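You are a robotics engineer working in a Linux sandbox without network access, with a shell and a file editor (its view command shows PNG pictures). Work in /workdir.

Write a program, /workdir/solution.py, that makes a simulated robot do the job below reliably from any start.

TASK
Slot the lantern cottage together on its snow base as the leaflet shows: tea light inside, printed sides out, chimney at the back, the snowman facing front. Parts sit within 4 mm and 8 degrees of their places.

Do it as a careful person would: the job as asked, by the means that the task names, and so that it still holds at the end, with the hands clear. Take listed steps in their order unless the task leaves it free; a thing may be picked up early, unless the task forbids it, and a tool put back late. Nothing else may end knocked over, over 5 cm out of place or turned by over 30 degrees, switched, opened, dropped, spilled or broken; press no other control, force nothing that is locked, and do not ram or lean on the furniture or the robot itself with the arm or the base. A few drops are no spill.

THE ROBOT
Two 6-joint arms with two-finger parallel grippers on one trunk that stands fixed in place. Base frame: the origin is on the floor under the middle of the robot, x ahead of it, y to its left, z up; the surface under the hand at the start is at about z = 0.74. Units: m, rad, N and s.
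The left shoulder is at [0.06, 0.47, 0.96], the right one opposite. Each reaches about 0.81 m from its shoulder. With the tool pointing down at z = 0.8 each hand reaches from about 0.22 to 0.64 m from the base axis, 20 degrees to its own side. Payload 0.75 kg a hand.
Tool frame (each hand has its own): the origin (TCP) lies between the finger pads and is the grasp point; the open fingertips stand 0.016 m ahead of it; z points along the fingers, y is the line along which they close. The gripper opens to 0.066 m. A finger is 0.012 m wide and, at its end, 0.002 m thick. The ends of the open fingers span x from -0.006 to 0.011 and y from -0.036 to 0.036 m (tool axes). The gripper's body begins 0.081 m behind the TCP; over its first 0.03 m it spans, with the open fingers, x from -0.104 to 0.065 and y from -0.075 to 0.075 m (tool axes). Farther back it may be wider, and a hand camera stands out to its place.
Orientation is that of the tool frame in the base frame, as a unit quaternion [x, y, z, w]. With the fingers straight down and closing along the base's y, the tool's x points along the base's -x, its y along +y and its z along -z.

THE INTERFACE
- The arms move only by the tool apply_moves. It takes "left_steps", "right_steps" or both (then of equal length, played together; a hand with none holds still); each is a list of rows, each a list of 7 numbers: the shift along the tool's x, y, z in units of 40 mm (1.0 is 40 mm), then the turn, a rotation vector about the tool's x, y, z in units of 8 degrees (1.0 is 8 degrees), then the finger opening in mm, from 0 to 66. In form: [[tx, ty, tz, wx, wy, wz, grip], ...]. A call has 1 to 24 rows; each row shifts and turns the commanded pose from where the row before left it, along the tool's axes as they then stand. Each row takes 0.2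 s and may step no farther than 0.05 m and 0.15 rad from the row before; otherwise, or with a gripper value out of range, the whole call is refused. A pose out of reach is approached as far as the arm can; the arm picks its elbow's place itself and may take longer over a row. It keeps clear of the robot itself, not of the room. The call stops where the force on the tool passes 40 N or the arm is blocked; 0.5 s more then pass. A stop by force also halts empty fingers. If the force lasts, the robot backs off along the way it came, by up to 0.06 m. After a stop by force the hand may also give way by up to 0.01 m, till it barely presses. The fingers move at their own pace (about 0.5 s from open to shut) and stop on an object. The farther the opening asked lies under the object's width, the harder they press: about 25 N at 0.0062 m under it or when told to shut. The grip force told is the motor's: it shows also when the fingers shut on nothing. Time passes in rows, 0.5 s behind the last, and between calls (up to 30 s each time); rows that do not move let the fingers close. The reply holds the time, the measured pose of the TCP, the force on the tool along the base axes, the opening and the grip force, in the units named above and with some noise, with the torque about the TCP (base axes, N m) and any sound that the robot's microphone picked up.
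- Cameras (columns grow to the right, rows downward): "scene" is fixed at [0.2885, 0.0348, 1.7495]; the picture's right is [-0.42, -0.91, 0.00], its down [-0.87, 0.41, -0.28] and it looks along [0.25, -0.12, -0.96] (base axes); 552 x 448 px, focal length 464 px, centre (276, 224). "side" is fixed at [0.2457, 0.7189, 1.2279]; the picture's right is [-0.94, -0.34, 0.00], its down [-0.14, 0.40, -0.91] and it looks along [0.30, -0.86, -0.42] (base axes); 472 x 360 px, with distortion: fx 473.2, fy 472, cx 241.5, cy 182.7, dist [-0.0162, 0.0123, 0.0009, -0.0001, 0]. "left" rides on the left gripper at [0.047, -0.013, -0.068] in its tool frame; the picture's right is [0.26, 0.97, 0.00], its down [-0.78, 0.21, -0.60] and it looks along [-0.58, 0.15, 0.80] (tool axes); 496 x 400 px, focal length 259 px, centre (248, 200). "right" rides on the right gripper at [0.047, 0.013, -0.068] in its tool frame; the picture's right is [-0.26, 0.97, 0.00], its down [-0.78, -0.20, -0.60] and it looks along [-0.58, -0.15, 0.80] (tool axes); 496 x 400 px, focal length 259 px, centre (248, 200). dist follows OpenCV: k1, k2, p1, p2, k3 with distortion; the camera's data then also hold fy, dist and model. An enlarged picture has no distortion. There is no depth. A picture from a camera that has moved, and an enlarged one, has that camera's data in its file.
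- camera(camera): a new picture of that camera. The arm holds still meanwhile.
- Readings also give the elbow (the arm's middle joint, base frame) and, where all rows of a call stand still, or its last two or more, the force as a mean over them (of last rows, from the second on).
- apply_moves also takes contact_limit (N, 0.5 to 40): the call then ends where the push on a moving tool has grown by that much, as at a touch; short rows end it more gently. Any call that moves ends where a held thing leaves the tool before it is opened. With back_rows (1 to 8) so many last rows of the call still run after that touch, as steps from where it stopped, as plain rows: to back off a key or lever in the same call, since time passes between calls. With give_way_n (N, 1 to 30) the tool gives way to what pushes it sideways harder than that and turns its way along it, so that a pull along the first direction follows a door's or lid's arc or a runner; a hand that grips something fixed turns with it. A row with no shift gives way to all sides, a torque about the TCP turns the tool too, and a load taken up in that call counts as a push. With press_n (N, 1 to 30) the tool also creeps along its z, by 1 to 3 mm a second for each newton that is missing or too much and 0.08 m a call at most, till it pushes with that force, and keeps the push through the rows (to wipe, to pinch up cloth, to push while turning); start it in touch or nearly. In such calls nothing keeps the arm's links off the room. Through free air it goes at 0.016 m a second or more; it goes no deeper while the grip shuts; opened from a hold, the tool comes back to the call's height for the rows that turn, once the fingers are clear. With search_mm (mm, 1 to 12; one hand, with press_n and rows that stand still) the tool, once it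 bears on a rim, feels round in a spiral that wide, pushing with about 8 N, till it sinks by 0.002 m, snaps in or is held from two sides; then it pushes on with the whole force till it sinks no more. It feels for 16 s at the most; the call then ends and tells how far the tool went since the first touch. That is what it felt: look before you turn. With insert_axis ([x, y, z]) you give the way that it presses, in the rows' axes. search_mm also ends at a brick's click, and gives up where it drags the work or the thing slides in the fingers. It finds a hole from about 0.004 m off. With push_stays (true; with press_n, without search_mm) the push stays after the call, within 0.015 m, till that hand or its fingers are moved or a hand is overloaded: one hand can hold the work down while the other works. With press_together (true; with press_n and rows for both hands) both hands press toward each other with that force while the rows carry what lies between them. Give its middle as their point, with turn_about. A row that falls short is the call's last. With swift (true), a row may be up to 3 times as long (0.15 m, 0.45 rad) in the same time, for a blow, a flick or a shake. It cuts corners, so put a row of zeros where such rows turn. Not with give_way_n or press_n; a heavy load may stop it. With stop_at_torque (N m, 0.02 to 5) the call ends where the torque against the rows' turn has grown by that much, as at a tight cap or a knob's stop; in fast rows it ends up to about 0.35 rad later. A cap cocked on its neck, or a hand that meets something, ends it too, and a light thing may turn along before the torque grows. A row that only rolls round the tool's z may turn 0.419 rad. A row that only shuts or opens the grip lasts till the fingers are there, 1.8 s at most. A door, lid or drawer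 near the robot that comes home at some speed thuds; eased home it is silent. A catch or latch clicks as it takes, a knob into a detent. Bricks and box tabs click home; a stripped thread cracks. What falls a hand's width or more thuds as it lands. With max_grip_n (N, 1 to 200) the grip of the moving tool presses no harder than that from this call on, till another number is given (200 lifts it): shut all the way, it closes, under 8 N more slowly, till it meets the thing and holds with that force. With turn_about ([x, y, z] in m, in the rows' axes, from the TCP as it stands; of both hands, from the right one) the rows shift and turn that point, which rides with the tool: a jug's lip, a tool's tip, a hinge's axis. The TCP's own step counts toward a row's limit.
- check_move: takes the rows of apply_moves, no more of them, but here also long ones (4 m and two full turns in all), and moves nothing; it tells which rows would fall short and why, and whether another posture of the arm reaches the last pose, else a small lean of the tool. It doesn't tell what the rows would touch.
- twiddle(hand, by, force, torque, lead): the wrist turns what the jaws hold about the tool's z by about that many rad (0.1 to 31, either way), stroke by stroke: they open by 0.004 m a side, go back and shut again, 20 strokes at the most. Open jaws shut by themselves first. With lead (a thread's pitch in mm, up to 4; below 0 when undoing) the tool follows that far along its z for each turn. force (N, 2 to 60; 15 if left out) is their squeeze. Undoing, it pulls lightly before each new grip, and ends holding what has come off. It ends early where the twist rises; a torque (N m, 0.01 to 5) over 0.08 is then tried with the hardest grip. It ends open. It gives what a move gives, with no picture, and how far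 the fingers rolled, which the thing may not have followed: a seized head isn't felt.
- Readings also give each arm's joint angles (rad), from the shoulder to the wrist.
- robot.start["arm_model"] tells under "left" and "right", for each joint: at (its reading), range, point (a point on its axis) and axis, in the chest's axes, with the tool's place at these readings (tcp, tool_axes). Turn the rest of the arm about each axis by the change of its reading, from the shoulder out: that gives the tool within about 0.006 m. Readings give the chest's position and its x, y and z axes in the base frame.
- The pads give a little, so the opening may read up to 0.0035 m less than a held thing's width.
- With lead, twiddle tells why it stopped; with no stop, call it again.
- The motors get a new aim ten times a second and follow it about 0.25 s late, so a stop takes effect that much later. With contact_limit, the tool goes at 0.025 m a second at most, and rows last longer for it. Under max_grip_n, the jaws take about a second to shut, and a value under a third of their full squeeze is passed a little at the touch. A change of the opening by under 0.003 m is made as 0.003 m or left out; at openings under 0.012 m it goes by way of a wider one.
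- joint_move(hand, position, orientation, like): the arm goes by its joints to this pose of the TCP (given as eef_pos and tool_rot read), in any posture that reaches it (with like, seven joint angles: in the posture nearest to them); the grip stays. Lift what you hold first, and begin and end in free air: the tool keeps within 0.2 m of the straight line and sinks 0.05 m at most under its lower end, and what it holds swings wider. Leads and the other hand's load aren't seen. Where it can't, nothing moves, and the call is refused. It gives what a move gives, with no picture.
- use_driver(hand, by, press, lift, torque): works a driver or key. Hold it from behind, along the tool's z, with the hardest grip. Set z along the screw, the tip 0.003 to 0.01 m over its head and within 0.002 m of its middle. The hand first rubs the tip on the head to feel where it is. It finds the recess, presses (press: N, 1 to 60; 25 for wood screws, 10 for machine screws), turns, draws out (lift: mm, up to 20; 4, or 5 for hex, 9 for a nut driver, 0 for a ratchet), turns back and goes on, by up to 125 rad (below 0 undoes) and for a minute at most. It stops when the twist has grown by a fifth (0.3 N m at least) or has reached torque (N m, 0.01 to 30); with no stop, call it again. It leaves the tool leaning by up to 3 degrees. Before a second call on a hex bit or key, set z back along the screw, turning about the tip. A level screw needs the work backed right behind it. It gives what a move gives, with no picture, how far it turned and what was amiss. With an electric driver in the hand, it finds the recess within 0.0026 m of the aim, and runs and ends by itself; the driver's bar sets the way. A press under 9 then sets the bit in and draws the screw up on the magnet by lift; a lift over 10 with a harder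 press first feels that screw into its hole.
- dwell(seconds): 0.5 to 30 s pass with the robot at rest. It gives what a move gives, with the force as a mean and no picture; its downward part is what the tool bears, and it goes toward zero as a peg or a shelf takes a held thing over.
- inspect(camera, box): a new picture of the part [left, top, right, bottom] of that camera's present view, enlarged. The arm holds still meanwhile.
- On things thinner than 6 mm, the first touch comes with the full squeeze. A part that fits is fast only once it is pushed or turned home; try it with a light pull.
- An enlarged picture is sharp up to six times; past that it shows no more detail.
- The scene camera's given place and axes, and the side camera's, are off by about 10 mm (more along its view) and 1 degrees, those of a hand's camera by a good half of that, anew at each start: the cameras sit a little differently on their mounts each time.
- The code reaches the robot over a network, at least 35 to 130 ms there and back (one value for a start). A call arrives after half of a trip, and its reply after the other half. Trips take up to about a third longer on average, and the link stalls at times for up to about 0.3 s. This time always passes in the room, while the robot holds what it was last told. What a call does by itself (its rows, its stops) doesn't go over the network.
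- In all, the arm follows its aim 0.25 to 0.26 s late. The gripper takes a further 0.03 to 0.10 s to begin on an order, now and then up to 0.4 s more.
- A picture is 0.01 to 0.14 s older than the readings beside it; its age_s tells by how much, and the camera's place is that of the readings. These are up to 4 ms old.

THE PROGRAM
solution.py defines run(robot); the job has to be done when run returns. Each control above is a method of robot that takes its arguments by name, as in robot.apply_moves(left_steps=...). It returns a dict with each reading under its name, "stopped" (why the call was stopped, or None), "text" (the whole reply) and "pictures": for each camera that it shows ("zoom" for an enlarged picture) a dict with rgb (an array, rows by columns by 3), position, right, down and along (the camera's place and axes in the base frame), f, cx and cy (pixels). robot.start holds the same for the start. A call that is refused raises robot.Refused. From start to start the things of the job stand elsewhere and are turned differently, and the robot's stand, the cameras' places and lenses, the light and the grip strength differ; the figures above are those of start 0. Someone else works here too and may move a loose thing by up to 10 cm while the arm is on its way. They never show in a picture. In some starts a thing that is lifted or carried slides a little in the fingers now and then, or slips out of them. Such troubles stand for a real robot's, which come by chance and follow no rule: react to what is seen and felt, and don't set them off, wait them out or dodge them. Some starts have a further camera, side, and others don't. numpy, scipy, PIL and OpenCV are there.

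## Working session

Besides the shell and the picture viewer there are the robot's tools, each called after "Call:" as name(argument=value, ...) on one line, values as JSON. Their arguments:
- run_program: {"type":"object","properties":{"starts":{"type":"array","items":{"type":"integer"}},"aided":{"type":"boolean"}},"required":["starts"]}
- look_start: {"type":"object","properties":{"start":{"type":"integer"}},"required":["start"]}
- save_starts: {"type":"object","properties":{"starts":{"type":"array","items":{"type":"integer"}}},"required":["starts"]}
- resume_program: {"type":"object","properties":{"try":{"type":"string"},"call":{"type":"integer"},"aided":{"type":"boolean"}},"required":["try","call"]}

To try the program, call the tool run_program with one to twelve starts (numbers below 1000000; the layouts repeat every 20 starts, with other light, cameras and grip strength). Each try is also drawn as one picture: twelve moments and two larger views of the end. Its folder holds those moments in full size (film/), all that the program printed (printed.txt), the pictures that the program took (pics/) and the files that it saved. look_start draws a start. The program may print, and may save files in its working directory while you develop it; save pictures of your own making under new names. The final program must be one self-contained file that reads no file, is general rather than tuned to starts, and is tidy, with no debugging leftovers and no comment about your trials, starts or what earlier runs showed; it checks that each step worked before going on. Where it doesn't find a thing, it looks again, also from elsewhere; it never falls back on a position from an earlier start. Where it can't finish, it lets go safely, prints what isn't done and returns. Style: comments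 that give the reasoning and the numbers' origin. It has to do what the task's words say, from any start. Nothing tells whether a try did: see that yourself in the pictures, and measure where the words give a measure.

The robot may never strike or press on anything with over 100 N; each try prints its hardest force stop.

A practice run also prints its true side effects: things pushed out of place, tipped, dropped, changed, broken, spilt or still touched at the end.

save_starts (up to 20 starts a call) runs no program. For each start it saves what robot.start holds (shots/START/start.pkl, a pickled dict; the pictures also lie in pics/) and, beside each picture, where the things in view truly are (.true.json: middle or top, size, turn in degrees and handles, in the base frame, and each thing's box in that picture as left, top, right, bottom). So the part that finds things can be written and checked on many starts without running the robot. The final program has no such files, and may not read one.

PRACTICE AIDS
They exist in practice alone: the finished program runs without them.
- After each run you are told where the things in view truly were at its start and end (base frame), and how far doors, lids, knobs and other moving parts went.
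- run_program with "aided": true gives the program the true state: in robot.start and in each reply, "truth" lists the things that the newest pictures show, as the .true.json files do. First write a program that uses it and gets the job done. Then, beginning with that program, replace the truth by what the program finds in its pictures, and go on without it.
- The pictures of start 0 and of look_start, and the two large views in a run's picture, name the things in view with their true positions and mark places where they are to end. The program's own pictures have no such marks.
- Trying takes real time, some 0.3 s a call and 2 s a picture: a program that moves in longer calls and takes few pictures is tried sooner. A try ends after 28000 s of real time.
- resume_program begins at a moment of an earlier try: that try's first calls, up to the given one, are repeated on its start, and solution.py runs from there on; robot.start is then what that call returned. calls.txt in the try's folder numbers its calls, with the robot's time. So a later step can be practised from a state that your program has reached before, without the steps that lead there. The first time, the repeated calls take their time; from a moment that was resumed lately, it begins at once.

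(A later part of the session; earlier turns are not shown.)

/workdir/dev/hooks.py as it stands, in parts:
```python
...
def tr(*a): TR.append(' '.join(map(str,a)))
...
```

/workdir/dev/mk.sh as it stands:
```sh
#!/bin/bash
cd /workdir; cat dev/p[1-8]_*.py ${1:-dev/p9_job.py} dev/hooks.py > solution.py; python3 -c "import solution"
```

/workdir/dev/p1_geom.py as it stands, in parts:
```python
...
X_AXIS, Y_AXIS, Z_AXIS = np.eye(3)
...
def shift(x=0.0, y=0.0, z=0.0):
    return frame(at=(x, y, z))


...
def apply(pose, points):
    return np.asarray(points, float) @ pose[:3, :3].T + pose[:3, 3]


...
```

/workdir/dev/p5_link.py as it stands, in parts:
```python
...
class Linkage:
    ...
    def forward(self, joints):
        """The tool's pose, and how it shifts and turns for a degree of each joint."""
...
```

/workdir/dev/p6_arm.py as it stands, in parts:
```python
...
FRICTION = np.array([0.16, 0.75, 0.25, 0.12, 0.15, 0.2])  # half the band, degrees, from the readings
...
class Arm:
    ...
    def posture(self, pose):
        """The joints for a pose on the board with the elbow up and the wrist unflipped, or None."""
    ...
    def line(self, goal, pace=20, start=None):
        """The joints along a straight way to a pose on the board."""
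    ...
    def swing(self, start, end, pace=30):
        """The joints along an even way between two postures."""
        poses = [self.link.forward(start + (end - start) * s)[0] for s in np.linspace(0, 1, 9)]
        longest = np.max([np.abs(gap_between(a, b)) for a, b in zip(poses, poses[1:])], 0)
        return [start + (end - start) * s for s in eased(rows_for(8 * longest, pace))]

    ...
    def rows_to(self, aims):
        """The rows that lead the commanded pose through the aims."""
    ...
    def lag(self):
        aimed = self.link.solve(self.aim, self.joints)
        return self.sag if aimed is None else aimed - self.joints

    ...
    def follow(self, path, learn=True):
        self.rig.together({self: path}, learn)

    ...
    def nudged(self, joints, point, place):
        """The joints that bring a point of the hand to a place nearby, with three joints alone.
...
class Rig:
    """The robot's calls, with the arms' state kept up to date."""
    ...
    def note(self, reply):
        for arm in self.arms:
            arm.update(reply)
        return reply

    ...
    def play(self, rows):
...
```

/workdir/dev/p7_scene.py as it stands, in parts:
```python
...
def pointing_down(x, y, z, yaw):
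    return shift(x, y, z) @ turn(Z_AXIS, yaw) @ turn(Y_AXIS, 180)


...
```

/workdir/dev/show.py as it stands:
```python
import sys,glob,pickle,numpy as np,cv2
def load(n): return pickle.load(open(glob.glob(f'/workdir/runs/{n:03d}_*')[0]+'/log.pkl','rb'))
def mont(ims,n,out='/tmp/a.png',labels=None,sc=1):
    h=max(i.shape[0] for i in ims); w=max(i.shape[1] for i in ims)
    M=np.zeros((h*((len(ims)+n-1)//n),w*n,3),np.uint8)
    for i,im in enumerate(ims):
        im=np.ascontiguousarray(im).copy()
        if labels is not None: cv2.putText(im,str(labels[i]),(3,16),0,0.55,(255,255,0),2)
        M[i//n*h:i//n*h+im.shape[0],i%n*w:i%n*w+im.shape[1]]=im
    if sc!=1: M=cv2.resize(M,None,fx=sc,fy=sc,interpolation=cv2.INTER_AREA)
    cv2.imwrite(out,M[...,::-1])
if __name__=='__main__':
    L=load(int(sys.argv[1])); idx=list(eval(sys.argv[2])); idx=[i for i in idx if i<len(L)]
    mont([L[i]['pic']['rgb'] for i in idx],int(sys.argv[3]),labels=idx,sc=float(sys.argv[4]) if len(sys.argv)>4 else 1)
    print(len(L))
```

```bash
cd /workdir; ls runs | tail -30; cat runs/023_start13/trace.txt | cut -c1-190 | head -230
```

```text
011_start0
011_start1
012_start1
013_start1
014_start1
015_start1
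016_start1
017_start1
018_start1
019_start1
020_start1
021_start11
021_start16
021_start17
021_start18
021_start2
021_start7
022_start13
022_start2
023_start13
023_start2
024_start13
024_start2
mock0_
mock11_
mock13_
mock16_
mock18_
mock2_
mock7_
board [525. -50. 750.   0.   0.   0.]
  travel c1 l to [-167.  200.  250.] err [ 0.6 -0.3  1.7 -0.1 -0.1  0.2] t3
  set_grip c2 l 66 -> 66.0
  set_grip c4 l 36 -> 36.0
  set_grip c6 l 12 -> 11.9
  calibrate c7 True [ 49.5 -12.7 -68.3]
  #0 c8 l z1.0 ok 0.81/203 dh [-1.  -7.7 -2.7  1.1  2.4 -3. ]
  #1 c8 search roof True [-102.   268.9   34.1] [-0.01, -0.03, 1.0] 1
  #2 c8 search tea light True [-104.4  165.1   16.5] [-0.0, 0.0, 1.0] -1
  travel c9 r to [-177.  -90.  250.] err [ 0.3  0.4  0.3 -0.3 -0.2  0.1] t17
  set_grip c10 r 66 -> 66.0
  set_grip c12 r 36 -> 36.0
  set_grip c14 r 12 -> 11.9
  calibrate c15 True [ 47.2  21.4 -66. ]
  #3 c16 r z1.0 ok 0.82/318 dh [ 6.8 -6.3  1.3  1.1  0.1 -2.1]
  #4 c17 search chimney True [-124.9  -69.9   18. ] [0.0, 0.0, 1.0] 0
slide c17 t21 [405.7  96.4 748.    0.   -0.1  -1. ]
  travel c18 r to [ -90. -280.   95.] err [ 1.1  1.7  2.3  0.8 -0.3  0. ] t34
  #5 c19 r z1.0 ok 0.92/367 dh [ 5.8 -1.   0.1 -0.2 -0.1  0.1]
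  travel c21 l to [ -0.  331.   87.1] err [-1.4 -1.8  0.1 -0.6 -0.  -0. ] t42
  #6 c22 l z1.0 ok 0.56/268 dh [-1.   8.4 -3.2  1.1 -1.  -0.9]
  #7 c32 l z1.0 ok 0.56/260 dh [ 0.9 -1.8  0.6 -0.2  0.1 -0.4]
  #8 c33 r z1.0 ok 0.90/346 dh [-0.4  0.2 -0.1 -0.1 -0.  -0.2]
  slide c33 board [404.6  91.8 745.7  -0.2  -0.   -1.6]
grasp c33 t60 tea light lean 0
  travel c35 l to [-104.4  165.1   68. ] err [ 5.7 -2.1  3.3 -0.2 -1.4  0.3] t74
  #9 c36 l z1.0 ok 0.77/248 dh [ 1.7 -1.8  2.8 -0.5 -0.3  0.8] | tea light 0.89/59 [-0.2 -0.1  0.1 -0.  -0.1 -0.8]
  set_grip c38 l 0 -> 34.0
  #10 c40 l z1.0 ok 0.75/173 dh [-0.5 -0.5  0.1 -0.  -0.   0.1] | tea light 0.77/56 [-1.   0.7  1.8 -0.1  0.  -0. ]
seat c40 t80 tea light [25.  -0.  14.5]
  travel c41 l to [26.4 -1.7 53.2] err [-0.1  0.9 -1.6  0.6  0.1  0.4] t85
  #11 c42 l z1.0 ok 0.84/240 dh [-0.5  0.5 -2.7  0.2 -0.4  0.1] | tea light 0.35/19 [-0.2  0.1 -0.1  0.2  0.3  0. ]
  #12 c44 l z2.5 ok 0.66/185 dh [-0.   0.  -0.2 -0.1 -0.1 -0.1] | tea light 0.32/46 [-0.8  0.4  0.3  1.1  1.9  0. ]
  settle c47 True [ 0.7 -1.3  3.2] [-0.7  0.9  1.9] [-0.5 -0.3  0.4]
  sink c48 8.1 -> [26.6 -0.8 18.9] F [-0.4  0.2  6.5]
  sink c49 3.0 -> [26.7 -1.  18.6] F [-3.3  3.  10.5]
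  #13 c51 l z2.5 ok 0.66/170 dh [ 0.3  0.1  0.3 -0.  -0.  -0.1] | tea light 0.58/84 [ 0.1 -0.1 -0.1 -0.6 -1.1 -0. ]
  settle c53 True [-0.2 -0.9  3. ] [-0.   0.6  1.4]
  sink c54 7.1 -> [25.  -0.4 15.9] F [-5.5  6.3  5.3]
  sink c55 2.9 -> [25.3 -0.6 15.8] F [-2.3  2.4  7.5]
let_go c55 t102 err [ 0.6 -0.  -1.2  1.3  1.1 -1.2]
  set_grip c57 l 48 -> 47.9
  #14 c59 l z1.0 ok 0.87/249 dh [ 0.3  0.2  0.3  0.1 -0.   0. ] | tea light 0.61/22 [-0.8  0.4 -0.5 -0.3 -0.8  0. ]
  sits c59 tea light True [ 1.7 -1.1  0.5  0.5  0.7 -0.1]
grasp c59 t106 door gable lean 0
  travel c60 l to [ 80. 180. 140.] err [ 2.7 -0.9  3.1 -0.4  0.   0.6] t110
  #15 c61 l z1.0 ok 0.76/241 dh [-0.4  0.9  1.  -0.5 -0.4  0.1] | door gable 0.84/31 [ 0.1 -0.1  0.   0.   0.  -0.1]
  set_grip c63 l 0 -> 2.0
  #16 c65 l z1.0 ok 0.72/191 dh [ 0.1 -0.1  0.1  0.1 -0.  -0. ] | door gable 0.64/32 [ 0.6 -0.6  0.2 -0.3 -0.3 -0. ]
seat c65 t117 door gable [-5.7 -0.3 14.5]
  travel c66 l to [ -5.8  -1.7 118.8] err [ 2.4 -0.1  5.3 -0.2 -0.6  0.3] t122
  #17 c67 l z1.0 ok 0.84/239 dh [ 1.4  0.4 -0.9 -0.  -0.   0.1] | door gable 0.84/41 [-0.  -0.5 -0.3 -0.5  0.   0. ]
  #18 c69 l z2.5 ok 0.65/220 dh [-0.  -0.2 -0.2 -0.  -0.  -0. ] | door gable 0.68/75 [-0.2  0.5  0.9  0.6  0.1  0.1]
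  settle c74 False [ 2.3 -1.2  2. ] [ 0.4 -2.2  0.2] [-0.6  0.1 -0. ] [-1.6  0.6  0.4] [ 1.7 -1.1  1.8]
  sink c75 9.0 -> [-6.3 -0.4  7.7] F [-3.7  3.8  1.8]
  sink c76 3.7 -> [-6.2 -0.6  6.3] F [-1.4  0.8  4.4]
let_go c77 t136 err [ 0.6  0.1 -0.8 -0.3 -0.2  0.2]
  set_grip c79 l 15 -> 15.0
  #19 c81 l z1.0 ok 0.82/246 dh [ 0.2  0.2  0.1 -0.1 -0.1 -0. ] | door gable 0.90/28 [-0.3 -0.2 -0.   0.1 -1.   0. ]
  sits c81 door gable True [ 0.9 -0.   0.1 -0.1  1.  -0.1]
grasp c81 t140 back gable lean 0
  travel c83 l to [ 80. 285. 140.] err [ 1.9 -3.3  2.4 -0.6 -0.5  0. ] t152
  #20 c84 l z1.0 ok 0.74/197 dh [ 2.8  3.2  2.1 -1.5  0.4 -0.1] | back gable 0.92/57 [ 0.1  0.1 -0.  -0.   0.1 -0.2]
  set_grip c86 l 0 -> 2.0
  #21 c88 l z1.0 ok 0.72/192 dh [ 0.  -0.3  0.5 -0.  -0.   0.1] | back gable 0.88/61 [ 0.3  0.7  0.2  0.3 -0.3 -0. ]
seat c88 t158 back gable [57.1 -0.8 14.6]
  travel c90 l to [ 57.   -0.5 118.6] err [ 3.3 -0.8  4.5 -0.  -0.8  0.1] t168
  #22 c91 l z1.0 ok 0.79/245 dh [-0.4  4.  -1.8 -0.8 -0.5 -0.1] | back gable 0.94/67 [-0.2  0.1  0.3 -0.1  0.1  0. ]
  #23 c93 l z2.5 ok 0.61/202 dh [ 0.5  0.1 -0.5  0.  -0.   0. ] | back gable 0.84/138 [-0.2 -0.1 -0.1 -0.1  0.1  0.1]
  settle c98 False [1.7 0.1 1.5] [0.1 0.4 1.9] [0.8 0.1 0.6] [-1.1 -1.1 -1.4] [ 0.8  0.1 -1.5]
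  sink c99 9.0 -> [58.5 -2.9 13.5] F [-0.5  0.7  4.8]
  sink c100 3.0 -> [59.2 -2.9 13.4] F [-7.8  6.2  5.3]
  sink c101 3.0 -> [59.2 -2.9 13.4] F [-8.2  8.4  9.6]
  #24 c103 l z2.5 ok 0.59/172 dh [ 0.5  0.2 -0.5  0.  -0.1 -0. ] | back gable 0.99/161 [ 0.2  0.2  0.5  0.2 -0.1  0.1]
  settle c104 True [-0.2 -0.1 -0.7]
  sink c105 9.0 -> [57.3 -0.9 10.7] F [-1.1 -0.2  2.6]
  sink c106 6.6 -> [57.5  0.1  6.4] F [-7.6  7.4  5.3]
let_go c107 t189 err [ 0.3 -0.5 -1.2  0.  -0.2  0.1]
  set_grip c109 l 15 -> 15.0
  #25 c111 l z1.0 ok 0.85/313 dh [-0.1  0.1  0.9  0.1 -0.   0.1] | back gable 0.95/53 [-0.4 -0.4 -0.3  0.3  0.2 -0. ]
  sits c111 back gable True [-0.1 -0.1  0.3  0.3  0.2  0. ]
grasp c111 t193 right wall lean 0
  travel c112 l to [ -0. 190. 112.] err [ 0.3 -1.6  6.2 -0.5 -0.6  0.2] t198
  #26 c113 l z1.0 ok 0.82/385 dh [-0.9  1.   0.6 -0.1 -0.  -0.1] | right wall 0.88/46 [ 0.2 -0.   0.   0.   5.6  0. ]
  settle c115 True [-1.2  0.1 -0.4]
  set_grip c116 l 0 -> 2.0
  #27 c118 l z1.0 ok 0.85/210 dh [-0.3  0.  -0.1  0.1 -0.   0. ] | right wall 0.82/42 [ 0.5  0.4  0.4 -0.  -0.4  0.2]
seat c118 t206 right wall [ 25.7 -40.8  14.5]
  travel c119 r to [ -93.6 -540.3  229.5] err [-0.1  2.3  3.   0.9 -0.8  0.2] t212
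  travel c121 l to [ 26.6 -41.  141.2] err [ 3.3 -0.   1.2  0.1 -0.4  0.5] t219
  #28 c122 l z1.0 ok 0.84/325 dh [ 2.   1.7 -1.5 -0.6 -0.2 -0.1] | right wall 0.69/34 [ 0.  -0.1 -0.  -0.1 -0.   0. ]
  #29 c124 l z2.5 ok 0.51/169 dh [ 0.  -0.2  0.3 -0.   0.9 -0.3] | right wall 0.55/58 [-0.  -0.3  0.3 -0.4 -0.   0. ]
  settle c125 True [-0.4  0.3 -0.4]
  sink c126 9.0 -> [ 25.  -39.9   8.1] F [-6.9  8.4  1.2]
  sink c127 4.1 -> [ 25.6 -40.4   5.8] F [-4.3  5.1  3. ]
let_go c127 t228 err [-2.3 -1.2 -0.3 -0.3 -0.3 -0.2]
  set_grip c129 l 15 -> 15.0
  #30 c131 l z1.0 ok 0.80/324 dh [-0.5 -0.3 -0.4 -0.  -0.3  0. ] | right wall 0.66/31 [-0.3 -0.3  0.2 -0.2 -0.3  0.4]
  sits c131 right wall True [-1.1  0.2 -0.1 -0.3  0.1 -0.3]
grasp c131 t232 left wall lean 0
  travel c133 l to [ -0. 285. 112.] err [ 2.7 -1.9  6.6 -0.8 -0.9  0.2] t239
  #31 c134 l z1.0 ok 0.69/209 dh [ 2.   1.4 -1.7 -0.4  0.2  0. ] | left wall 0.89/47 [-0.4 -0.4 -0.   0.1 -0.7 -0.1]
  settle c136 True [ 0.5 -0.3  0.5]
  set_grip c137 l 0 -> 2.0
  #32 c139 l z1.0 ok 0.70/224 dh [ 0.4  0.2 -0.1 -0.1  0.1  0. ] | left wall 0.68/34 [-0.4  0.5 -0.3 -0.5 -0.2 -0.5]
seat c139 t246 left wall [24.8 39.9 14.6]
  travel c140 l to [ 23.7  39.3 142.3] err [ 3.2  1.7  0.5  0.4 -0.7  0.5] t252
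  #33 c141 l z1.0 ok 0.81/386 dh [-2.5  0.8  1.9 -0.2 -0.8 -0.1] | left wall 0.94/47 [-0.   0.4 -6.4  0.6  0.   0. ]
  #34 c143 l z2.5 FAIL 0.27/72 dh [0. 0. 0. 0. 0. 0.]
*** regfail 34
  #35 c144 l z1.0 ok 0.66/255 dh [ 0.1 -0.   0.5  0.  -0.1  0. ] | left wall 0.96/43 [-0.   0.2 -0.3  0.2  0.   0. ]
  settle c149 False [ 1.4 -0.3  1.7] [-1.8 -1.1  1.7] [ 1.3 -0.2  0.1] [-0.8  1.4 -0. ] [ 1.4  0.4 -0.3]
  sink c150 9.0 -> [24.5 40.6 10.1] F [-2.9  2.8  2.2]
  sink c151 6.0 -> [26.2 40.6  3.9] F [-4.6  5.3  3. ]
let_go c151 t267 err [-0.8 -0.3  1.7 -0.4 -0.2 -0.9]
  set_grip c153 l 15 -> 15.0
  #36 c155 l z1.0 ok 0.67/316 dh [ 0.4 -0.1 -0.3  0.1 -0.1 -0. ] | left wall 0.80/32 [ 0.   0.1  0.  -0.2 -0.   0.7]
  sits c155 left wall True [ 0.3  0.1 -0.   0.  -0.2 -0.7]
grasp c155 t271 door gable lean 5
  travel c157 l to [-18.1  -0.9 140.9] err [ 2.1 -0.8  5.7 -0.1 -0.4 -0.1] t279
  #37 c158 l z1.0 ok 0.66/311 dh [-0.8  0.3  0.4 -0.5 -0.3 -0. ] | door gable 0.91/29 [-0.2 -0.   0.   0.   4.7  0.1]
  set_grip c160 l 0 -> 2.0
let_go c160 t283 err [ 0.9  0.1  0.1 -0.1  0.6 -0. ]
  set_grip c162 l 15 -> 15.0
  #38 c164 l z1.0 ok 0.65/243 dh [ 0.  -0.9 -0.2 -0.1 -0.   0.1] | door gable 0.72/23 [-0.2 -0.1  0.1  0.1 -0.6  0.2]
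  sits c164 door gable True [ 0.   0.1 -0.1 -0.2  0.6 -0.2]
grasp c164 t288 back gable lean 4
  travel c165 l to [ 66.8   0.1 140.9] err [ 2.9 -2.4  2.9 -0.3 -0.4  0.2] t291
  #39 c166 l z1.0 ok 0.80/345 dh [ 1.3 -0.5 -1.   0.2 -0.1  0.1] | back gable 0.88/51 [ 0.3  0.1  0.  -0.  -0.3  0.4]
  set_grip c168 l 0 -> 2.0
let_go c169 t297 err [ 1.2 -0.2  0.3 -0.1  0.  -0.1]
  set_grip c171 l 15 -> 15.0
  #40 c173 l z1.0 ok 0.72/280 dh [ 0.   0.1 -0.1 -0.  -0.1 -0.1] | back gable 0.93/50 [ 0.1 -0.5  0.1 -0.1  0.1  0.5]
  sits c173 back gable True [ 0.4 -0.1 -0.1 -0.1  0.1 -0.4]
grasp c173 t301 roof lean 1
  travel c174 l to [-101.5  266.9  113.1] err [ 2.8 -1.3  5.2 -0.9 -1.1 -0.2] t308
  #41 c175 l z1.0 ok 0.96/183 dh [-0.2  0.2  0.9  0.   0.3 -0. ] | roof 0.94/143 [ 1.2  0.3 -2.4 -1.1  0.2 -0.4]
  set_grip c177 l 0 -> 2.0
  #42 c179 l z1.0 ok 0.95/109 dh [-0.2 -0.3  0.4 -0.   0.   0.1] | roof 0.96/114 [-0.7  0.1  0.6  0.1  0.   0.1]
seat c179 t313 roof [24.9 -0.3 68.6]
  travel c181 l to [ 25.3  -0.3 149.2] err [ 3.2  0.9 -0.4  0.7 -0.4  0.6] t321
  #43 c182 l z1.0 ok 0.88/239 dh [ 0.4  0.7 -1.5 -0.1 -0.1 -0. ] | roof 0.69/71 [-0.   0.  -0.3  0.   0.1 -0. ]
  #44 c184 l z1.0 ok 0.88/237 dh [ 0.2  0.4 -0.1 -0.  -0.   0. ] | roof 0.79/77 [ 0.1  0.  -0.2  0.  -0.2 -0. ]
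  settle c189 False [-2.9 -1.4 -1.5] [-0.7 -0.2 -0.8] [ 1.5  0.6 -0.7] [2.3 1.1 3.2] [2.5 0.3 3.2]
  sink c190 5.3 -> [25.5 -1.6 71.1] F [ 1.8 -0.2  6.9]
  sink c191 3.0 -> [27.  -1.8 68.9] F [-1.4  1.4  7.3]
let_go c191 t332 err [-2.7  0.8 -0.3  1.9 -1.5 -1.5]
  set_grip c193 l 15 -> 15.3
  #45 c195 l z1.0 ok 0.91/282 dh [-0.1  0.3  0.2 -0.  -0.1  0.1] | roof 0.86/62 [ 2.1 -0.2  1.4  0.1  0.8  1. ]
  sits c195 roof True [-2.3  0.6 -1.3 -0.1 -0.8 -0.9]
grasp c195 t337 chimney lean 0
  travel c197 l to [-124.7  -69.9   78. ] err [ 1.6 -0.1  5.8 -0.4 -0.3  0. ] t344
  #46 c198 l z1.0 ok 0.82/198 dh [-2.1  1.8 -0.2 -0.  -0.4  0.1] | chimney 0.97/28 [ 0.2  0.1  0.  -0.   0.  -0.1]
  set_grip c200 l 0 -> 15.0
  #47 c202 l z1.0 ok 0.84/156 dh [-0.1  0.4  0.   0.1  0.1 -0. ] | chimney 0.97/34 [ 0.  -0.2  0.7 -1.   0.   0. ]
seat c202 t350 chimney [ 51.7  -0.2 129.6]
  travel c204 l to [ 53.1  -0.2 173.3] err [ 1.3 -3.   1.7 -0.5 -0.1 -0.3] t356
  #48 c205 l z1.0 ok 0.93/325 dh [ 1.9  0.9  0.5 -0.4  0.1 -0.2] | chimney 0.74/25 [-0.  -0.2 -0.3 -0.4  0.   0. ]
  #49 c207 l z2.5 ok 0.71/159 dh [ 0.4  0.2  0.2  0.  -0.1 -0. ] | chimney 0.67/52 [ 0.   0.1  0.2  0.4  0.  -0. ]
  settle c208 True [-0.5 -0.2  0.2]
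  sink c209 9.0 -> [ 50.2   1.2 120.2] F [-11.4   9.9  -1.4]
let_go c209 t361 err [-1.9 -1.  -1.1 -0.9 -2.  -0.9]
  set_grip c211 l 28 -> 27.9
  #50 c213 l z1.0 ok 0.89/319 dh [ 0.2  0.2 -0.   0.   0.1  0. ] | chimney 0.82/18 [ 0.2  1.5 -0.5 -1.2  0.1  0.1]
  sits c213 chimney True [-1.2  0.  -0.5 -0.   0.5 -1.1]
slide c213 t365 [ 405.7 -173.6  748.     0.    -0.1   -1. ]
  travel c214 l to [ -0. 285.  95.] err [-1.3 -1.6  2.6 -0.4 -0.2 -0.2] t372
  #51 c215 l z1.0 ok 0.86/298 dh [-1.3  2.1  0.7 -0.  -0.4 -0.1]
  travel c216 r to [ -90. -280.   95.] err [-1.  -2.4 -3.3 -1.   0.3  0.2] t378
  #52 c217 r z1.0 ok 0.84/280 dh [ 0.6  1.3  0.4 -0.1  0.1  0.2]
  #53 c228 l z1.0 ok 0.91/310 dh [ 0.6  1.1 -1.5 -0.1  0.   0.1]
  #54 c229 r z1.0 ok 0.83/305 dh [-0.2 -1.1 -1.1  0.2 -0.   0.3]
  slide c229 board [ 403.6 -172.2  749.8   -0.2   -0.2   -1. ]
grasp c229 t396 tall fir foot lean 0
  travel c230 r to [  80. -185.  109.] err [-0.4 -1.1 -2.9 -0.3  0.5 -0.1] t401
  #55 c231 r z1.0 ok 0.90/189 dh [-0.5  0.7  0.5 -0.   0.  -0. ] | tall fir foot 0.93/38 [ 0.1  0.   0.  -0.   0.2 -0. ]
  settle c233 True [ 0.3 -0.   0.7]
  set_grip c234 r 0 -> 2.4
  #56 c236 r z1.0 ok 0.85/238 dh [ 0.2 -0.2  0.1 -0.2 -0.1  0. ] | tall fir foot 0.94/31 [ 0.4 -0.1  1.  -0.6 -0.3 -0.1]
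seat c236 t408 tall fir foot [25.1 88.  14.6]
  travel c238 l to [-113.9  616.3  232.3] err [-0.4 -1.4  2.1 -0.3 -0.7  0.5] t416
  travel c240 r to [24.9 87.3 85.3] err [ 4.4  0.8  2.6 -0.2 -0.7  0.1] t424
  #57 c241 r z1.0 ok 0.94/155 dh [ 0.8  0.9  1.4 -0.4  0.1 -0.2] | tall fir foot 0.91/30 [-0.   0.2 -0.2  0.2  0.  -0. ]
  #58 c243 r z2.5 ok 0.99/84 dh [ 0.1  1.  -0.8  0.1  0.  -0. ] | tall fir foot 0.81/70 [-0.  -0.2 -0.5  0.5  0.   0. ]
  settle c244 True [-0.2 -0.1 -0.7]
  sink c245 9.0 -> [25.5 88.1  8.9] F [ 0.2 -0.2  2.2]
  sink c246 4.8 -> [25.8 88.6  6.6] F [-0.7 -0.8  8. ]
let_go c246 t430 err [-1.3 -0.4 -1.  -0.6  0.2  0.3]
  set_grip c248 r 15 -> 15.3
  #59 c250 r z1.0 ok 0.94/151 dh [-0.1 -0.2  0.3 -0.   0.1 -0. ] | tall fir foot 0.89/32 [ 0.2 -0.1 -0.  -0.3  0.4 -0.2]
  sits c250 tall fir foot True [-0.7 -0.4 -0.   0.3 -0.4  0.3]
grasp c250 t435 short fir foot lean 15
  travel c253 r to [  -0.  -200.8   97.9] err [-0.4  3.1  4.7  0.8 -0.9 -0.3] t449
  #60 c254 r z1.0 ok 0.88/257 dh [ 0.   4.3 -1.1 -0.4  0.   0.1] | short fir foot 0.72/21 [ 0.  -0.   0.  -0.  -0.4  0. ]
  set_grip c256 r 0 -> 2.4
  #61 c258 r z1.0 ok 0.89/377 dh [-0.1 -0.   0.1  0.  -0.   0.1] | short fir foot 0.96/23 [-0.1  0.2  1.4  0.3  0.  -0. ]
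seat c258 t456 short fir foot [ 15.3 -88.4  14.6]
  travel c259 r to [ 15.4 -91.1  76.3] err [ 2.3 -0.9 -0.2 -0.3 -0.1  0. ] t459
  #62 c260 r z1.0 ok 0.86/254 dh [-0.5 -0.2  0.6  0.  -0.   0. ] | short fir foot 0.92/22 [ 0.   0.  -0.3  0.2 -0.  -0. ]
  #63 c262 r z2.5 ok 0.80/20 dh [-0.3  0.1  0.1 -0.   0.  -0. ] | short fir foot 0.95/57 [ 0.1  0.1  0.6  0.5 -0.1 -0. ]
  settle c264 True [ 1.4 -0.9  0.5] [-0.5  0.2  0.2]
  sink c265 9.0 -> [ 16.  -88.3   9.3] F [-0.4 -0.3  3.4]
  sink c266 5.2 -> [ 16.8 -88.2   7. ] F [-2.3 -3.1 12.3]
let_go c266 t466 err [-1.6  0.1 -1.4 -0.5 -0.   0.8]
  set_grip c268 r 15 -> 14.6
  #64 c270 r z1.0 ok 0.87/202 dh [ 0.3 -0.1  0.2  0.   0.   0. ] | short fir foot 0.94/15 [ 0.3  0.2 -0.   0.   0.1 -0.1]
  sits c270 short fir foot True [-0.3  0.1  0.1 -0.  -0.1  0.1]
grasp c270 t470 tall fir top lean 0
  travel c272 r to [  80. -280.  131.] err [-0.8  0.4 -3.6  0.7  0.8 -0.1] t481
  #65 c273 r z1.0 ok 0.87/263 dh [-0.2  0.7 -1.   0.2  0.1  0.1] | tall fir top 0.89/41 [ 0.  -0.  -0.  -0.  -0.1  0. ]
  settle c275 True [0.1 0.4 1. ]
  set_grip c276 r 0 -> 2.4
  #66 c278 r z1.0 ok 0.90/315 dh [ 0.1 -0.2 -0.1  0.   0.  -0. ] | tall fir top 0.95/37 [ 0.2 -0.4  0.3 -0.2 -0.1 -0.1]
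seat c278 t489 tall fir top [25.3 87.9 14.6]
  travel c280 r to [ 25.1  88.4 163.9] err [ 3.5 -1.   2.1 -0.5 -0.9 -0.2] t499
  #67 c281 r z1.0 ok 0.79/303 dh [ 0.4 -0.5  1.1  0.   0.6 -0.2] | tall fir top 0.94/31 [ 0.   0.5  0.2  0.4 -0.  -0. ]
  #68 c283 r z2.5 ok 0.69/244 dh [ 0.1  0.1 -0.5  0.1  0.1  0. ] | tall fir top 0.89/67 [ 0.  -0.   0.1  0.   0.   0. ]
  settle c288 False [ 3.6 -1.2  2. ] [-0.9 -0.7  0.7] [-0.8  0.2  0.7] [ 1.7  0.6 -1.8] [0.4 0.4 2. ]
  sink c289 9.0 -> [25.3 86.8 62.2] F [-9.  -8.7 -1.9]
  sink c290 9.0 -> [27.  88.9 55.4] F [-0.9 -1.3  2.3]
  sink c291 8.3 -> [27.2 89.2 47.3] F [-1.2 -1.6  1.7]
  #69 c292 r z2.5 ok 0.63/205 dh [ 0.3 -0.5  0.3 -0.  -0.2 -0. ] | tall fir top 0.89/54 [-0.  0. -0. -0.  0.  0.]
  settle c296 True [ 1.9 -1.2  0.6] [ 0.5 -0.1  1.6] [-0.7  0.6  1.3] [ 0.1  0.3 -1.1]
  sink c297 9.0 -> [27.7 88.7 43. ] F [-6.9 -7.7  5.2]
  sink c298 3.0 -> [28.3 89.3 42.8] F [-2.5 -3.  10.5]
  #70 c300 r z2.5 ok 0.53/166 dh [ 0.3  0.  -0.   0.  -0.   0. ] | tall fir top 0.88/56 [ 0.3 -0.2 -0.1 -0.3 -0.2  0. ]
  settle c303 True [ 2.9 -0.1  4.1] [ 0.3 -0.4  2. ] [0.5 0.1 1.3]
  sink c304 9.0 -> [28.2 88.7 42.8] F [-1.6 -2.5  6.2]
  sink c305 3.0 -> [29.6 89.5 42.8] F [-6.  -7.5  8.3]
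  #71 c307 r z2.5 ok 0.64/198 dh [ 0.1  0.1  0.   0.  -0.  -0. ] | tall fir top 0.90/57 [ 0.2 -0.1 -0.2 -0.1 -0.1  0. ]
```

```bash
cd /workdir; cat dev/x1.py; cat dev/dv.py; cat dev/tru.py dev/ov.py dev/ed.py; cat runs/024_start13/trace.txt | cut -c1-250 | head -60
```

```text
class Job:
    def __init__(s,*a): s.parts={}; s.home=None; s.rig=Rig(*a)
    def sits(s): pass
def run(robot):
    job=Job(robot,shift(405,95,750)); rig=job.rig; arm=rig.left; R=rig.right
    def probe(a,P):
        six=to_six(inverse(a.aim)@P)/[40,40,40,8,8,8]
        return robot.check_move(**{a.side+'_steps':[[*six.tolist(),66]]})
    r=probe(R,pointing_down(170,-150,800,0)); tr(r['text']); tr({k:v for k,v in r.items() if k not in('text','pictures')})
    r=probe(R,pointing_down(350,-150,800,0)); tr(r['text']); tr({k:v for k,v in r.items() if k not in('text','pictures')})
    good=r['text']
    for nm,yaw,lean in (('down',0,0),('down',90,0),('down',150,0),('lean',0,-20),('lean',0,-35),('lean',90,-35)):
        for z in (770,900):
            lo,hi=120,380
            for _ in range(6):
                m=(lo+hi)/2; P=shift(m,-150,z)@turn(Y_AXIS,lean)@pointing_down(0,0,0,yaw)
                t=probe(R,P)['text']
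                if t[:25]==good[:25]: hi=m
                else: lo=m; why=t
            P=shift(hi,-150,z)@turn(Y_AXIS,lean)@pointing_down(0,0,0,yaw); W=apply(P,R.wrist.shape.points()); k=W[:,0].argmin()
            tr(nm,yaw,lean,z,'min x',hi,'wrist pt',W[k],'centre',apply(P,[0,0,-200]),why[:110])
    goal=pointing_down(-6,0,110,90)
    arm.follow(arm.swing(arm.joints,arm.posture(shift(z=60)@goal))); arm.follow(arm.line(goal,8))
    pt=np.array([0,0,90.]); rng=np.random.default_rng(0)
    tr('joints',arm.joints,'sag',arm.sag)
    def cmd(qs): rig.play({arm:arm.rows_to([arm.link.forward(q)[0] for q in qs])})
    q0=arm.joints+arm.lag()
    for dither in (0,.4):
        out=[]; q=q0.copy(); sg=1
        q[4]+=.8; cmd([q]*2)
        for k in range(9):
            q[4]+=.1; sg=-sg; cmd([q+[0,0,0,0,0,sg*dither]]); out.append(arm.joints[4]-q[4])
        tr('ramp',dither,np.round(out,2).tolist()); cmd([q0]*2)
    place=apply(arm.hand.pose,pt); base=arm.joints.copy(); sag=arm.sag.copy()
    up=arm.nudged(base,pt,place+5*Z_AXIS)-base; tr('up',np.round(up,2).tolist())
    slant=up.copy(); slant[3:5]=np.copysign(np.maximum(np.abs(up[3:5]),.45),up[3:5])
    trims=rng.uniform(-1.5,1.5,(7,3))
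    for nm,ru,shares,dither in (('now',slant,(1,1,.99,.5,0),0),('dith',slant,(1,1,.99,.5,0),.4),('dithslow',slant,(1,.99,.66,.33,.1,0),.4),('dithfast',slant,(1,.99,0),.4),('long',1.6*slant,(1,1,.99,.6,.2,0),.4)):
        E=[];Q=[]
        for tm in trims:
            end=arm.nudged(base,pt,place+tm); lead=FRICTION*np.sign(ru)*(np.abs(ru)>.01)
            qs=[end+s*ru+sag+(lead if s==1 else -lead)+[0,0,0,0,0,dither*(-1)**(len(shares)-i)] for i,s in enumerate(shares)]
            cmd(qs); E.append(apply(arm.hand.pose,pt)-place-tm); Q.append(arm.joints-end)
        a=apply(arm.hand.pose,pt); rig.note(robot.dwell(seconds=.5))
        E=np.array(E); tr(nm,'mean',E.mean(0),'sd',np.round(E[1:].std(0),2).tolist(),'joint mean',np.round(np.mean(Q,0),2).tolist(),'sd',np.round(np.std(Q[1:],0),2).tolist(),'drift',apply(arm.hand.pose,pt)-a)
import sys,glob,pickle,time,os
D='/workdir/dev/'; sys.path.insert(0,D)
for f in sorted(glob.glob(D+'p[1-9]_*.py')): exec(compile(open(f).read(),f,'exec'))
from show import load,mont
np.set_printoptions(precision=2,suppress=True,linewidth=170)
def campose(p):
    return squared_up(frame(np.c_[p['right'],p['down'],p['along']],np.array(p['position'])*1000))
def overlay(pic,bodies,fit=None,up=1):
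    im=cv2.resize(pic.rgb,None,fx=up,fy=up,interpolation=cv2.INTER_CUBIC)
    if fit is None:
        for b,place,way,step in pic.marks(bodies,3):
            for u in pic.traced(b,place,way)[1]:
                u=np.rint((u+.5)*up-.5).astype(int); im[u[1],u[0]]=(255,0,255) if up==1 else (255,255,0)
    else:
        for m in fit.matches:
            if m[0] is pic:
                uv=pic.traced(*m[1:4])[1]; miss=fit.misses(*m[:5])[2]
                for u,e,s in zip(uv,miss,m[5]):
                    cv2.circle(im,tuple(np.rint((u+.5)*up-.5).astype(int)),1,(0,255,0) if abs(e)<1.5 and s>.25 else (255,0,255),-1)
    return im
def synth(pic,bodies):
    ids,o,p,c=pic.draw(bodies); return c[ids].clip(0,255).astype('u1')
def rectify(pic,P,a0,a1,b0,b1,sc=6,grid=10,gain=1.0,shape=None):
    """plane: P's y (to the left) and z (up), at P's x=0"""
    a,b=np.meshgrid(np.arange(a1,a0,-1/sc),np.arange(b1,b0,-1/sc))
    uv=pic.project(apply(P,np.stack([0*a,a,b],-1))).astype('f4')
    im=cv2.remap(pic.rgb,uv,None,cv2.INTER_CUBIC)
    im=(255*(im/255.)**(1/gain)).astype('u1')
    o=im.copy()
    for k in range(int(np.ceil(a0/grid))*grid,int(a1)+1,grid):
        x=int(round((a1-k)*sc)); cv2.line(o,(x,0),(x,9999),(255,255,255)); cv2.putText(im,str(k),(x+1,im.shape[0]-3),0,.35,(255,255,0))
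    for k in range(int(np.ceil(b0/grid))*grid,int(b1)+1,grid):
        y=int(round((b1-k)*sc)); cv2.line(o,(0,y),(9999,y),(255,255,255)); cv2.putText(im,str(k),(0,y-1),0,.35,(255,255,0))
    im=cv2.addWeighted(im,.75,o,.25,0)
    if shape is not None:
        for e in shape.edges():
            if (e[:,0]<0).all(): cv2.line(im,*[tuple(np.rint(np.array([(a1-p[1])*sc,(b1-p[2])*sc])*8).astype(int)) for p in e],(255,0,255),1,cv2.LINE_AA,3)
    return im
def views(L,B):
    """group pictures by camera pose"""
    cams={}; pics=[]
    for e in L:
        p=e['pic']; key=(e['cam'],e['r']['t'] if e['cam'] in('left','right') else 0)
        if key not in cams:
            cams[key]=Node(inverse(B)@campose(p),name=e['cam']); cams[key].read=cams[key].pose.copy(); cams[key].r=e['r']; cams[key].pics=[]
        pics.append(Picture(p,cams[key])); cams[key].pics.append(pics[-1])
    return list(cams.values()),pics
BASES={0:(570,-40),1:(420,-40),2:(470,-90),3:(520,-40),7:(520,-140),10:(470,-140),13:(520,-40),18:(520,-40),14:(470,-90),16:(470,-90),15:(520,-90),17:(570,-40),19:(420,-90)}
def base_of(i): return BASES.get(i%20,(470,-40))
class _R:
    def __init__(s,i): s.start=pickle.load(open(f'/workdir/shots/{i%20}/start.pkl','rb'))
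def loadlog(prefix): return pickle.load(open(sorted(glob.glob('/workdir/runs/'+prefix+'*'))[0]+'/log.pkl','rb'))
def rebuild(e,layout,key='state'):
    import copy
    rig=Rig(_R(layout),np.eye(4)); sc=Scene(rig); st=e[key]
    rig.reckoner.__dict__.update(copy.deepcopy(st['reck'])); sc.base.pose=st['base'].copy()
    for a in rig.arms:
        d=st['arms'][a.side]; a.joints=d['joints'].copy(); a.hand.pose=d['hand'].copy(); a.camera.pose=d['mount'].copy(); a.opening=d['opening']; a.aim=d.get("aim"); a.sag=d.get("sag"); a.grip=d.get("grip")
        for sg,t in zip((1,-1),a.tips): t.pose=shift(y=sg*a.opening/2)
    for n,(pose,par,known,placed,*spread) in st["parts"].items():
        p=sc.parts[n]; p.pose=pose.copy(); p.parent={None:None,'left hand':rig.left.hand,'right hand':rig.right.hand}[par]; p.known=known; p.placed=placed; p.spread=spread[0] if spread else p.spread
    arm=rig.arms[e['side']=='right']
    return sc,arm,Picture(e['pic'],arm.camera)
def truth_of(e,key):
    return [t for t in (e['truth'] or []) if key in t['name']]
import sys,pickle,glob,numpy as np
L=pickle.load(open(sorted(glob.glob('/workdir/runs/'+sys.argv[1]+'*'))[0]+'/log.pkl','rb'))
for key in sys.argv[2:]:
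    last=None; print('\n'+key,end=': ')
    for i,e in enumerate(L):
        for t in e['truth'] or []:
            if key in t['name']:
                s=f"{np.rint(np.array(t['centre'])*1000).astype(int)} y{t['yaw']:.0f} t{t['tilt']}"
                if s!=last: print(f'#{i}',s,end='; ')
                last=s
import sys,glob,pickle; sys.path.insert(0,'/workdir/dev')
from show import mont
d=sorted(glob.glob('/workdir/runs/'+sys.argv[1]+'*'))[0]; L=pickle.load(open(d+'/log.pkl','rb')); idx=[i for i in eval(sys.argv[2]) if i<len(L)]
raw=len(sys.argv)>5
mont([L[i]['pic']['rgb'] if raw else L[i]['overlay'] for i in idx],int(sys.argv[3]),labels=idx,sc=float(sys.argv[4]) if len(sys.argv)>4 else 1)
def sub(f,a,b):
    f='/workdir/dev/'+f; s=open(f).read(); assert s.count(a)==1,(f,a,s.count(a)); open(f,'w').write(s.replace(a,b))
def cut(f,a,b,new):
    """replace from a up to (not including) b; b None: to the end"""
    f='/workdir/dev/'+f; s=open(f).read(); assert s.count(a)==1,(f,a,s.count(a)); i=s.index(a); j=len(s) if b is None else s.index(b,i+1); open(f,'w').write(s[:i]+new+s[j:])
board [405.  95. 750.   0.   0.   0.]
right hand would fall short: row 1 (row 1: the arm would meet the robot's body; short by 0.027 m and 0.0 rad; no clear posture reaches the last pose from here)
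{'stopped': None, 'right hand would fall short': "row 1 (row 1: the arm would meet the robot's body; short by 0.027 m and 0.0 rad; no clear posture reaches the last pose from here)"}
every row is in reach
{'stopped': None, 'every row is in reach': ''}
down 0 0 770 min x 201.25 wrist pt [ 136.2 -182.   880. ] centre [ 201.2 -150.   970. ] right hand would fall short: row 1 (row 1: the arm would meet the robot's body; short by 0.009 m and 0.0 rad; 
down 0 0 900 min x 124.0625 wrist pt [  59.1 -182.  1010. ] centre [ 124.1 -150.  1100. ] right hand would fall short: row 1 (row 1: the arm would meet the robot's body; short by 0.009 m and 0.0 rad; 
down 90 0 770 min x 233.75 wrist pt [ 158.8 -115.   895. ] centre [ 233.8 -150.   970. ] right hand would fall short: row 1 (row 1: the arm would meet the robot's body; short by 0.009 m and 0.052 rad
down 90 0 900 min x 124.0625 wrist pt [  49.1 -120.5 1025. ] centre [ 124.1 -150.  1100. ] right hand would fall short: row 1 (row 1: the arm would meet the robot's body; short by 0.009 m and 0.052 rad
down 150 0 770 min x 229.6875 wrist pt [ 123.6 -125.7  910. ] centre [ 229.7 -150.   970. ] right hand would fall short: row 1 (row 1: the arm would meet the robot's body; short by 0.007 m and 0.052 rad
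down 150 0 900 min x 124.0625 wrist pt [  18.  -125.7 1040. ] centre [ 124.1 -150.  1100. ] right hand would fall short: row 1 (row 1: the arm would meet the robot's body; short by 0.007 m and 0.052 rad
lean 0 -20 770 min x 262.1875 wrist pt [ 163.5 -182.   851.1] centre [ 193.8 -150.   957.9] right hand would fall short: row 1 (row 1: the arm would meet the robot's body; short by 0.008 m and 0.017 rad
lean 0 -20 900 min x 124.0625 wrist pt [  25.4 -182.   981.1] centre [  55.7 -150.  1087.9] right hand would fall short: row 1 (row 1: the arm would meet the robot's body; short by 0.008 m and 0.017 rad
lean 0 -35 770 min x 274.375 wrist pt [ 158.  -182.   822.8] centre [ 159.7 -150.   933.8] right hand would fall short: row 1 (row 1: the arm would meet the robot's body; short by 0.006 m and 0.017 rad
lean 0 -35 900 min x 124.0625 wrist pt [   7.7 -182.   952.8] centre [   9.3 -150.  1063.8] right hand would fall short: row 1 (row 1: the arm would meet the robot's body; short by 0.006 m and 0.017 rad
lean 90 -35 770 min x 290.625 wrist pt [ 157.5 -115.   829.4] centre [ 175.9 -150.   933.8] right hand would fall short: row 1 (row 1: the arm would meet the robot's body; short by 0.01 m and 0.052 rad;
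lean 90 -35 900 min x 124.0625 wrist pt [  -9.1 -115.   959.4] centre [   9.3 -150.  1063.8] right hand would fall short: row 1 (row 1: the arm would meet the robot's body; short by 0.01 m and 0.052 rad;
joints [ 47.9  36.   74.5   0.   69.1 137.9] sag [ 0.1 -0.6  0.5  0.  -0.4  0.2]
ramp 0 [-0.35, -0.44, -0.51, -0.61, 0.27, 0.16, 0.06, -0.04, -0.14]
ramp 0.4 [-0.19, 0.26, 0.19, 0.08, -0.04, -0.14, 0.1, -0.0, -0.12]
up [0.0, -0.57, 0.0, -0.0, 0.37, 0.0]
now mean [ 0.   1.3 -0.4] sd [0.77, 1.15, 1.12] joint mean [-0.13, -0.23, 0.5, 0.06, -0.36, -0.09] sd [0.04, 0.13, 0.04, 0.12, 0.18, 0.09] drift [ 0.  -0.1  0. ]
dith mean [-0.2  1.1 -0.6] sd [1.32, 0.76, 1.13] joint mean [-0.06, -0.2, 0.49, -0.01, -0.36, -0.17] sd [0.03, 0.13, 0.06, 0.14, 0.18, 0.18] drift [-0.  -0.1 -1. ]
dithslow mean [-1.2  0.8 -2.4] sd [0.77, 0.91, 1.0] joint mean [0.02, 0.09, 0.33, 0.04, -0.25, 0.05] sd [0.02, 0.11, 0.02, 0.09, 0.21, 0.11] drift [ 0.  -0.1  0. ]
dithfast mean [-0.5  0.2 -0.1] sd [0.68, 0.53, 1.04] joint mean [0.04, -0.04, 0.1, -0.03, -0.01, -0.08] sd [0.01, 0.12, 0.06, 0.08, 0.14, 0.14] drift [-0.   0.  -0.2]
long mean [0.2 0.1 0.3] sd [0.81, 0.56, 0.57] joint mean [0.01, -0.16, 0.22, -0.07, -0.22, -0.05] sd [0.01, 0.08, 0.04, 0.16, 0.09, 0.17] drift [-0.  -0.4 -0.2]
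```

```bash
cd /workdir; cat > dev/x2.py <<'EOF'
class Job:
    def __init__(s,*a): s.parts={}; s.home=None; s.rig=Rig(*a)
    def sits(s): pass
def run(robot):
    job=Job(robot,shift(405,95,750)); rig=job.rig; arm=rig.left
    goal=pointing_down(-6,0,110,90)
    arm.follow(arm.swing(arm.joints,arm.posture(shift(z=60)@goal))); arm.follow(arm.line(goal,8))
    pt=np.array([0,0,90.]); rng=np.random.default_rng(0)
    tr('joints',arm.joints,'sag',arm.sag)
    def cmd(qs): rig.play({arm:arm.rows_to([arm.link.forward(q)[0] for q in qs])})
    q0=arm.joints+arm.lag()
    R=lambda a: np.round(a,2).tolist()
    for j,dither,step,n,pre in ((4,1.25,.1,8,.8),(4,0,.1,14,.8),(1,1.25,-.06,8,-2),(1,0,-.06,12,-2),(0,0,.06,10,.8),(0,1.25,.06,6,.8)):
        out=[]; q=q0.copy(); sg=1
        q[j]+=pre; cmd([q]*2); s=arm.joints.copy()
        for k in range(n):
            q[j]+=step; sg=-sg; cmd([q+[0,0,0,0,0,sg*dither]]); out.append(arm.joints[j]-q[j])
        tr('ramp',j,dither,R(out),'others',R(arm.joints-s)); cmd([q0]*2)
    place=apply(arm.hand.pose,pt); base=arm.joints.copy(); sag=arm.sag.copy()
    up=arm.nudged(base,pt,place+5*Z_AXIS)-base; tr('up',R(up))
    slant=up.copy(); slant[3:5]=np.copysign(np.maximum(np.abs(up[3:5]),.45),up[3:5])
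    trims=rng.uniform(-1.5,1.5,(7,3))
    for nm,ru,shares,rolls in (('kick',slant,(1,1,0),(-2.5,2.5,0)),('kick2',slant,(1,1,0.3,0),(2.5,-2.5,2.5,0)),('kick3',slant,(1,1,0,0),(2.5,-2.5,2.5,0))):
        E=[];Q=[]
        for tm in trims:
            end=arm.nudged(base,pt,place+tm); lead=FRICTION*np.sign(ru)*(np.abs(ru)>.01)
            qs=[end+s*ru+sag+(lead if s==1 else -lead)+[0,0,0,0,0,r] for s,r in zip(shares,rolls)]
            cmd(qs); E.append(apply(arm.hand.pose,pt)-place-tm); Q.append(arm.joints-end)
        a=apply(arm.hand.pose,pt); rig.note(robot.dwell(seconds=.5))
        E=np.array(E); tr(nm,'mean',E.mean(0),'sd',R(E[1:].std(0)),'joint mean',R(np.mean(Q,0)),'sd',R(np.std(Q[1:],0)),'drift',apply(arm.hand.pose,pt)-a)
EOF
bash dev/mk.sh dev/x2.py
```

```text
(no output)
```

Call:
run_program(starts=[13,2])

```text
start 13: the program ran to its end; ended at 95 s after 96 calls; force stops 0; side effects: none; picture: runs/025_start13/film.png
truly, at the start (base frame, m): back gable middle [0.6, 0.245, 0.807], turned -90.0 degrees; door gable middle [0.6, 0.14, 0.807], turned -90.0 degrees; side wall middle [0.52, 0.245, 0.788], turned -90.0 degrees; side wall middle [0.52, 0.15, 0.788], turned -90.0 degrees; tall fir foot middle [0.6, -0.225, 0.786], turned -90.0 degrees; tall fir top middle [0.6, -0.32, 0.801], turned -90.0 degrees; short fir foot middle [0.52, -0.225, 0.78], turned -90.0 degrees; short fir top middle [0.52, -0.32, 0.791], turned -90.0 degrees; picket fence middle [0.43, -0.23, 0.774], turned -90.0 degrees; snowman middle [0.43, -0.32, 0.783], turned -90.0 degrees; battery tea light middle [0.415, 0.125, 0.767], turned 90.0 degrees; snowy roof middle [0.42, 0.23, 0.78], turned -90.0 degrees; chimney middle [0.395, -0.11, 0.768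], turned -90.0 degrees; snow base middle [0.52, -0.04, 0.759], turned -90.0 degrees; blue project board middle [0.5, -0.04, 0.751], turned -90.0 degrees
truly, at the end (base frame, m): back gable middle [0.6, 0.245, 0.807], turned -90.0 degrees; door gable middle [0.6, 0.14, 0.807], turned -90.0 degrees; side wall middle [0.52, 0.245, 0.788], turned -90.0 degrees; side wall middle [0.52, 0.15, 0.788], turned -90.0 degrees; tall fir foot middle [0.6, -0.225, 0.786], turned -90.0 degrees; tall fir top middle [0.6, -0.32, 0.801], turned -90.0 degrees; short fir foot middle [0.52, -0.225, 0.78], turned -90.0 degrees; short fir top middle [0.52, -0.32, 0.791], turned -90.0 degrees; picket fence middle [0.43, -0.23, 0.774], turned -90.0 degrees; snowman middle [0.43, -0.32, 0.783], turned -90.0 degrees; battery tea light middle [0.415, 0.125, 0.767], turned 90.0 degrees; snowy roof middle [0.42, 0.23, 0.78], turned -90.0 degrees; chimney middle [0.395, -0.11, 0.768], turned -90.0 degrees; blue project board middle [0.5, -0.04, 0.751], turned -90.0 degrees; snow base middle [0.52, -0.04, 0.759], turned -90.0 degrees; leaflet middle [0.791, -0.013, 0.873], turned -85.0 degrees

{'apply_moves': 174, 'dwell': 6} placed 0 real 181 cpu 0 sim 95 calls 96 pics 0

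start 2: the program ran to its end; ended at 95 s after 96 calls; force stops 0; side effects: none; picture: runs/025_start2/film.png
truly, at the start (base frame, m): back gable middle [0.55, 0.195, 0.807], turned -90.0 degrees; door gable middle [0.55, 0.09, 0.807], turned -90.0 degrees; side wall middle [0.47, 0.195, 0.788], turned -90.0 degrees; side wall middle [0.47, 0.1, 0.788], turned -90.0 degrees; tall fir foot middle [0.55, -0.275, 0.786], turned -90.0 degrees; tall fir top middle [0.55, -0.37, 0.801], turned -90.0 degrees; short fir foot middle [0.47, -0.275, 0.78], turned -90.0 degrees; short fir top middle [0.47, -0.37, 0.791], turned -90.0 degrees; picket fence middle [0.38, -0.28, 0.774], turned -90.0 degrees; snowman middle [0.38, -0.37, 0.783], turned -90.0 degrees; battery tea light middle [0.365, 0.075, 0.767], turned 90.0 degrees; snowy roof middle [0.37, 0.18, 0.78], turned -90.0 degrees; chimney middle [0.29, -0.15, 0.754], turned 92.0 degrees; snow base middle [0.47, -0.09, 0.759], turned -90.0 degrees; blue project board middle [0.45, -0.09, 0.751], turned -90.0 degrees
truly, at the end (base frame, m): back gable middle [0.55, 0.195, 0.807], turned -90.0 degrees; door gable middle [0.55, 0.09, 0.807], turned -90.0 degrees; side wall middle [0.47, 0.195, 0.788], turned -90.0 degrees; side wall middle [0.47, 0.1, 0.788], turned -90.0 degrees; tall fir foot middle [0.55, -0.275, 0.786], turned -90.0 degrees; tall fir top middle [0.55, -0.37, 0.801], turned -90.0 degrees; short fir foot middle [0.47, -0.275, 0.78], turned -90.0 degrees; short fir top middle [0.47, -0.37, 0.791], turned -90.0 degrees; picket fence middle [0.38, -0.28, 0.774], turned -90.0 degrees; snowman middle [0.38, -0.37, 0.783], turned -90.0 degrees; battery tea light middle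 [0.365, 0.075, 0.767], turned 90.0 degrees; snowy roof middle [0.37, 0.18, 0.78], turned -90.0 degrees; chimney middle [0.29, -0.15, 0.754], turned 92.0 degrees; snow base middle [0.47, -0.09, 0.759], turned -90.0 degrees; blue project board middle [0.45, -0.09, 0.751], turned -90.0 degrees; leaflet middle [0.73, -0.04, 0.873], turned -95.0 degrees

{'apply_moves': 183, 'dwell': 6} placed 0 real 190 cpu 0 sim 95 calls 96 pics 0
```

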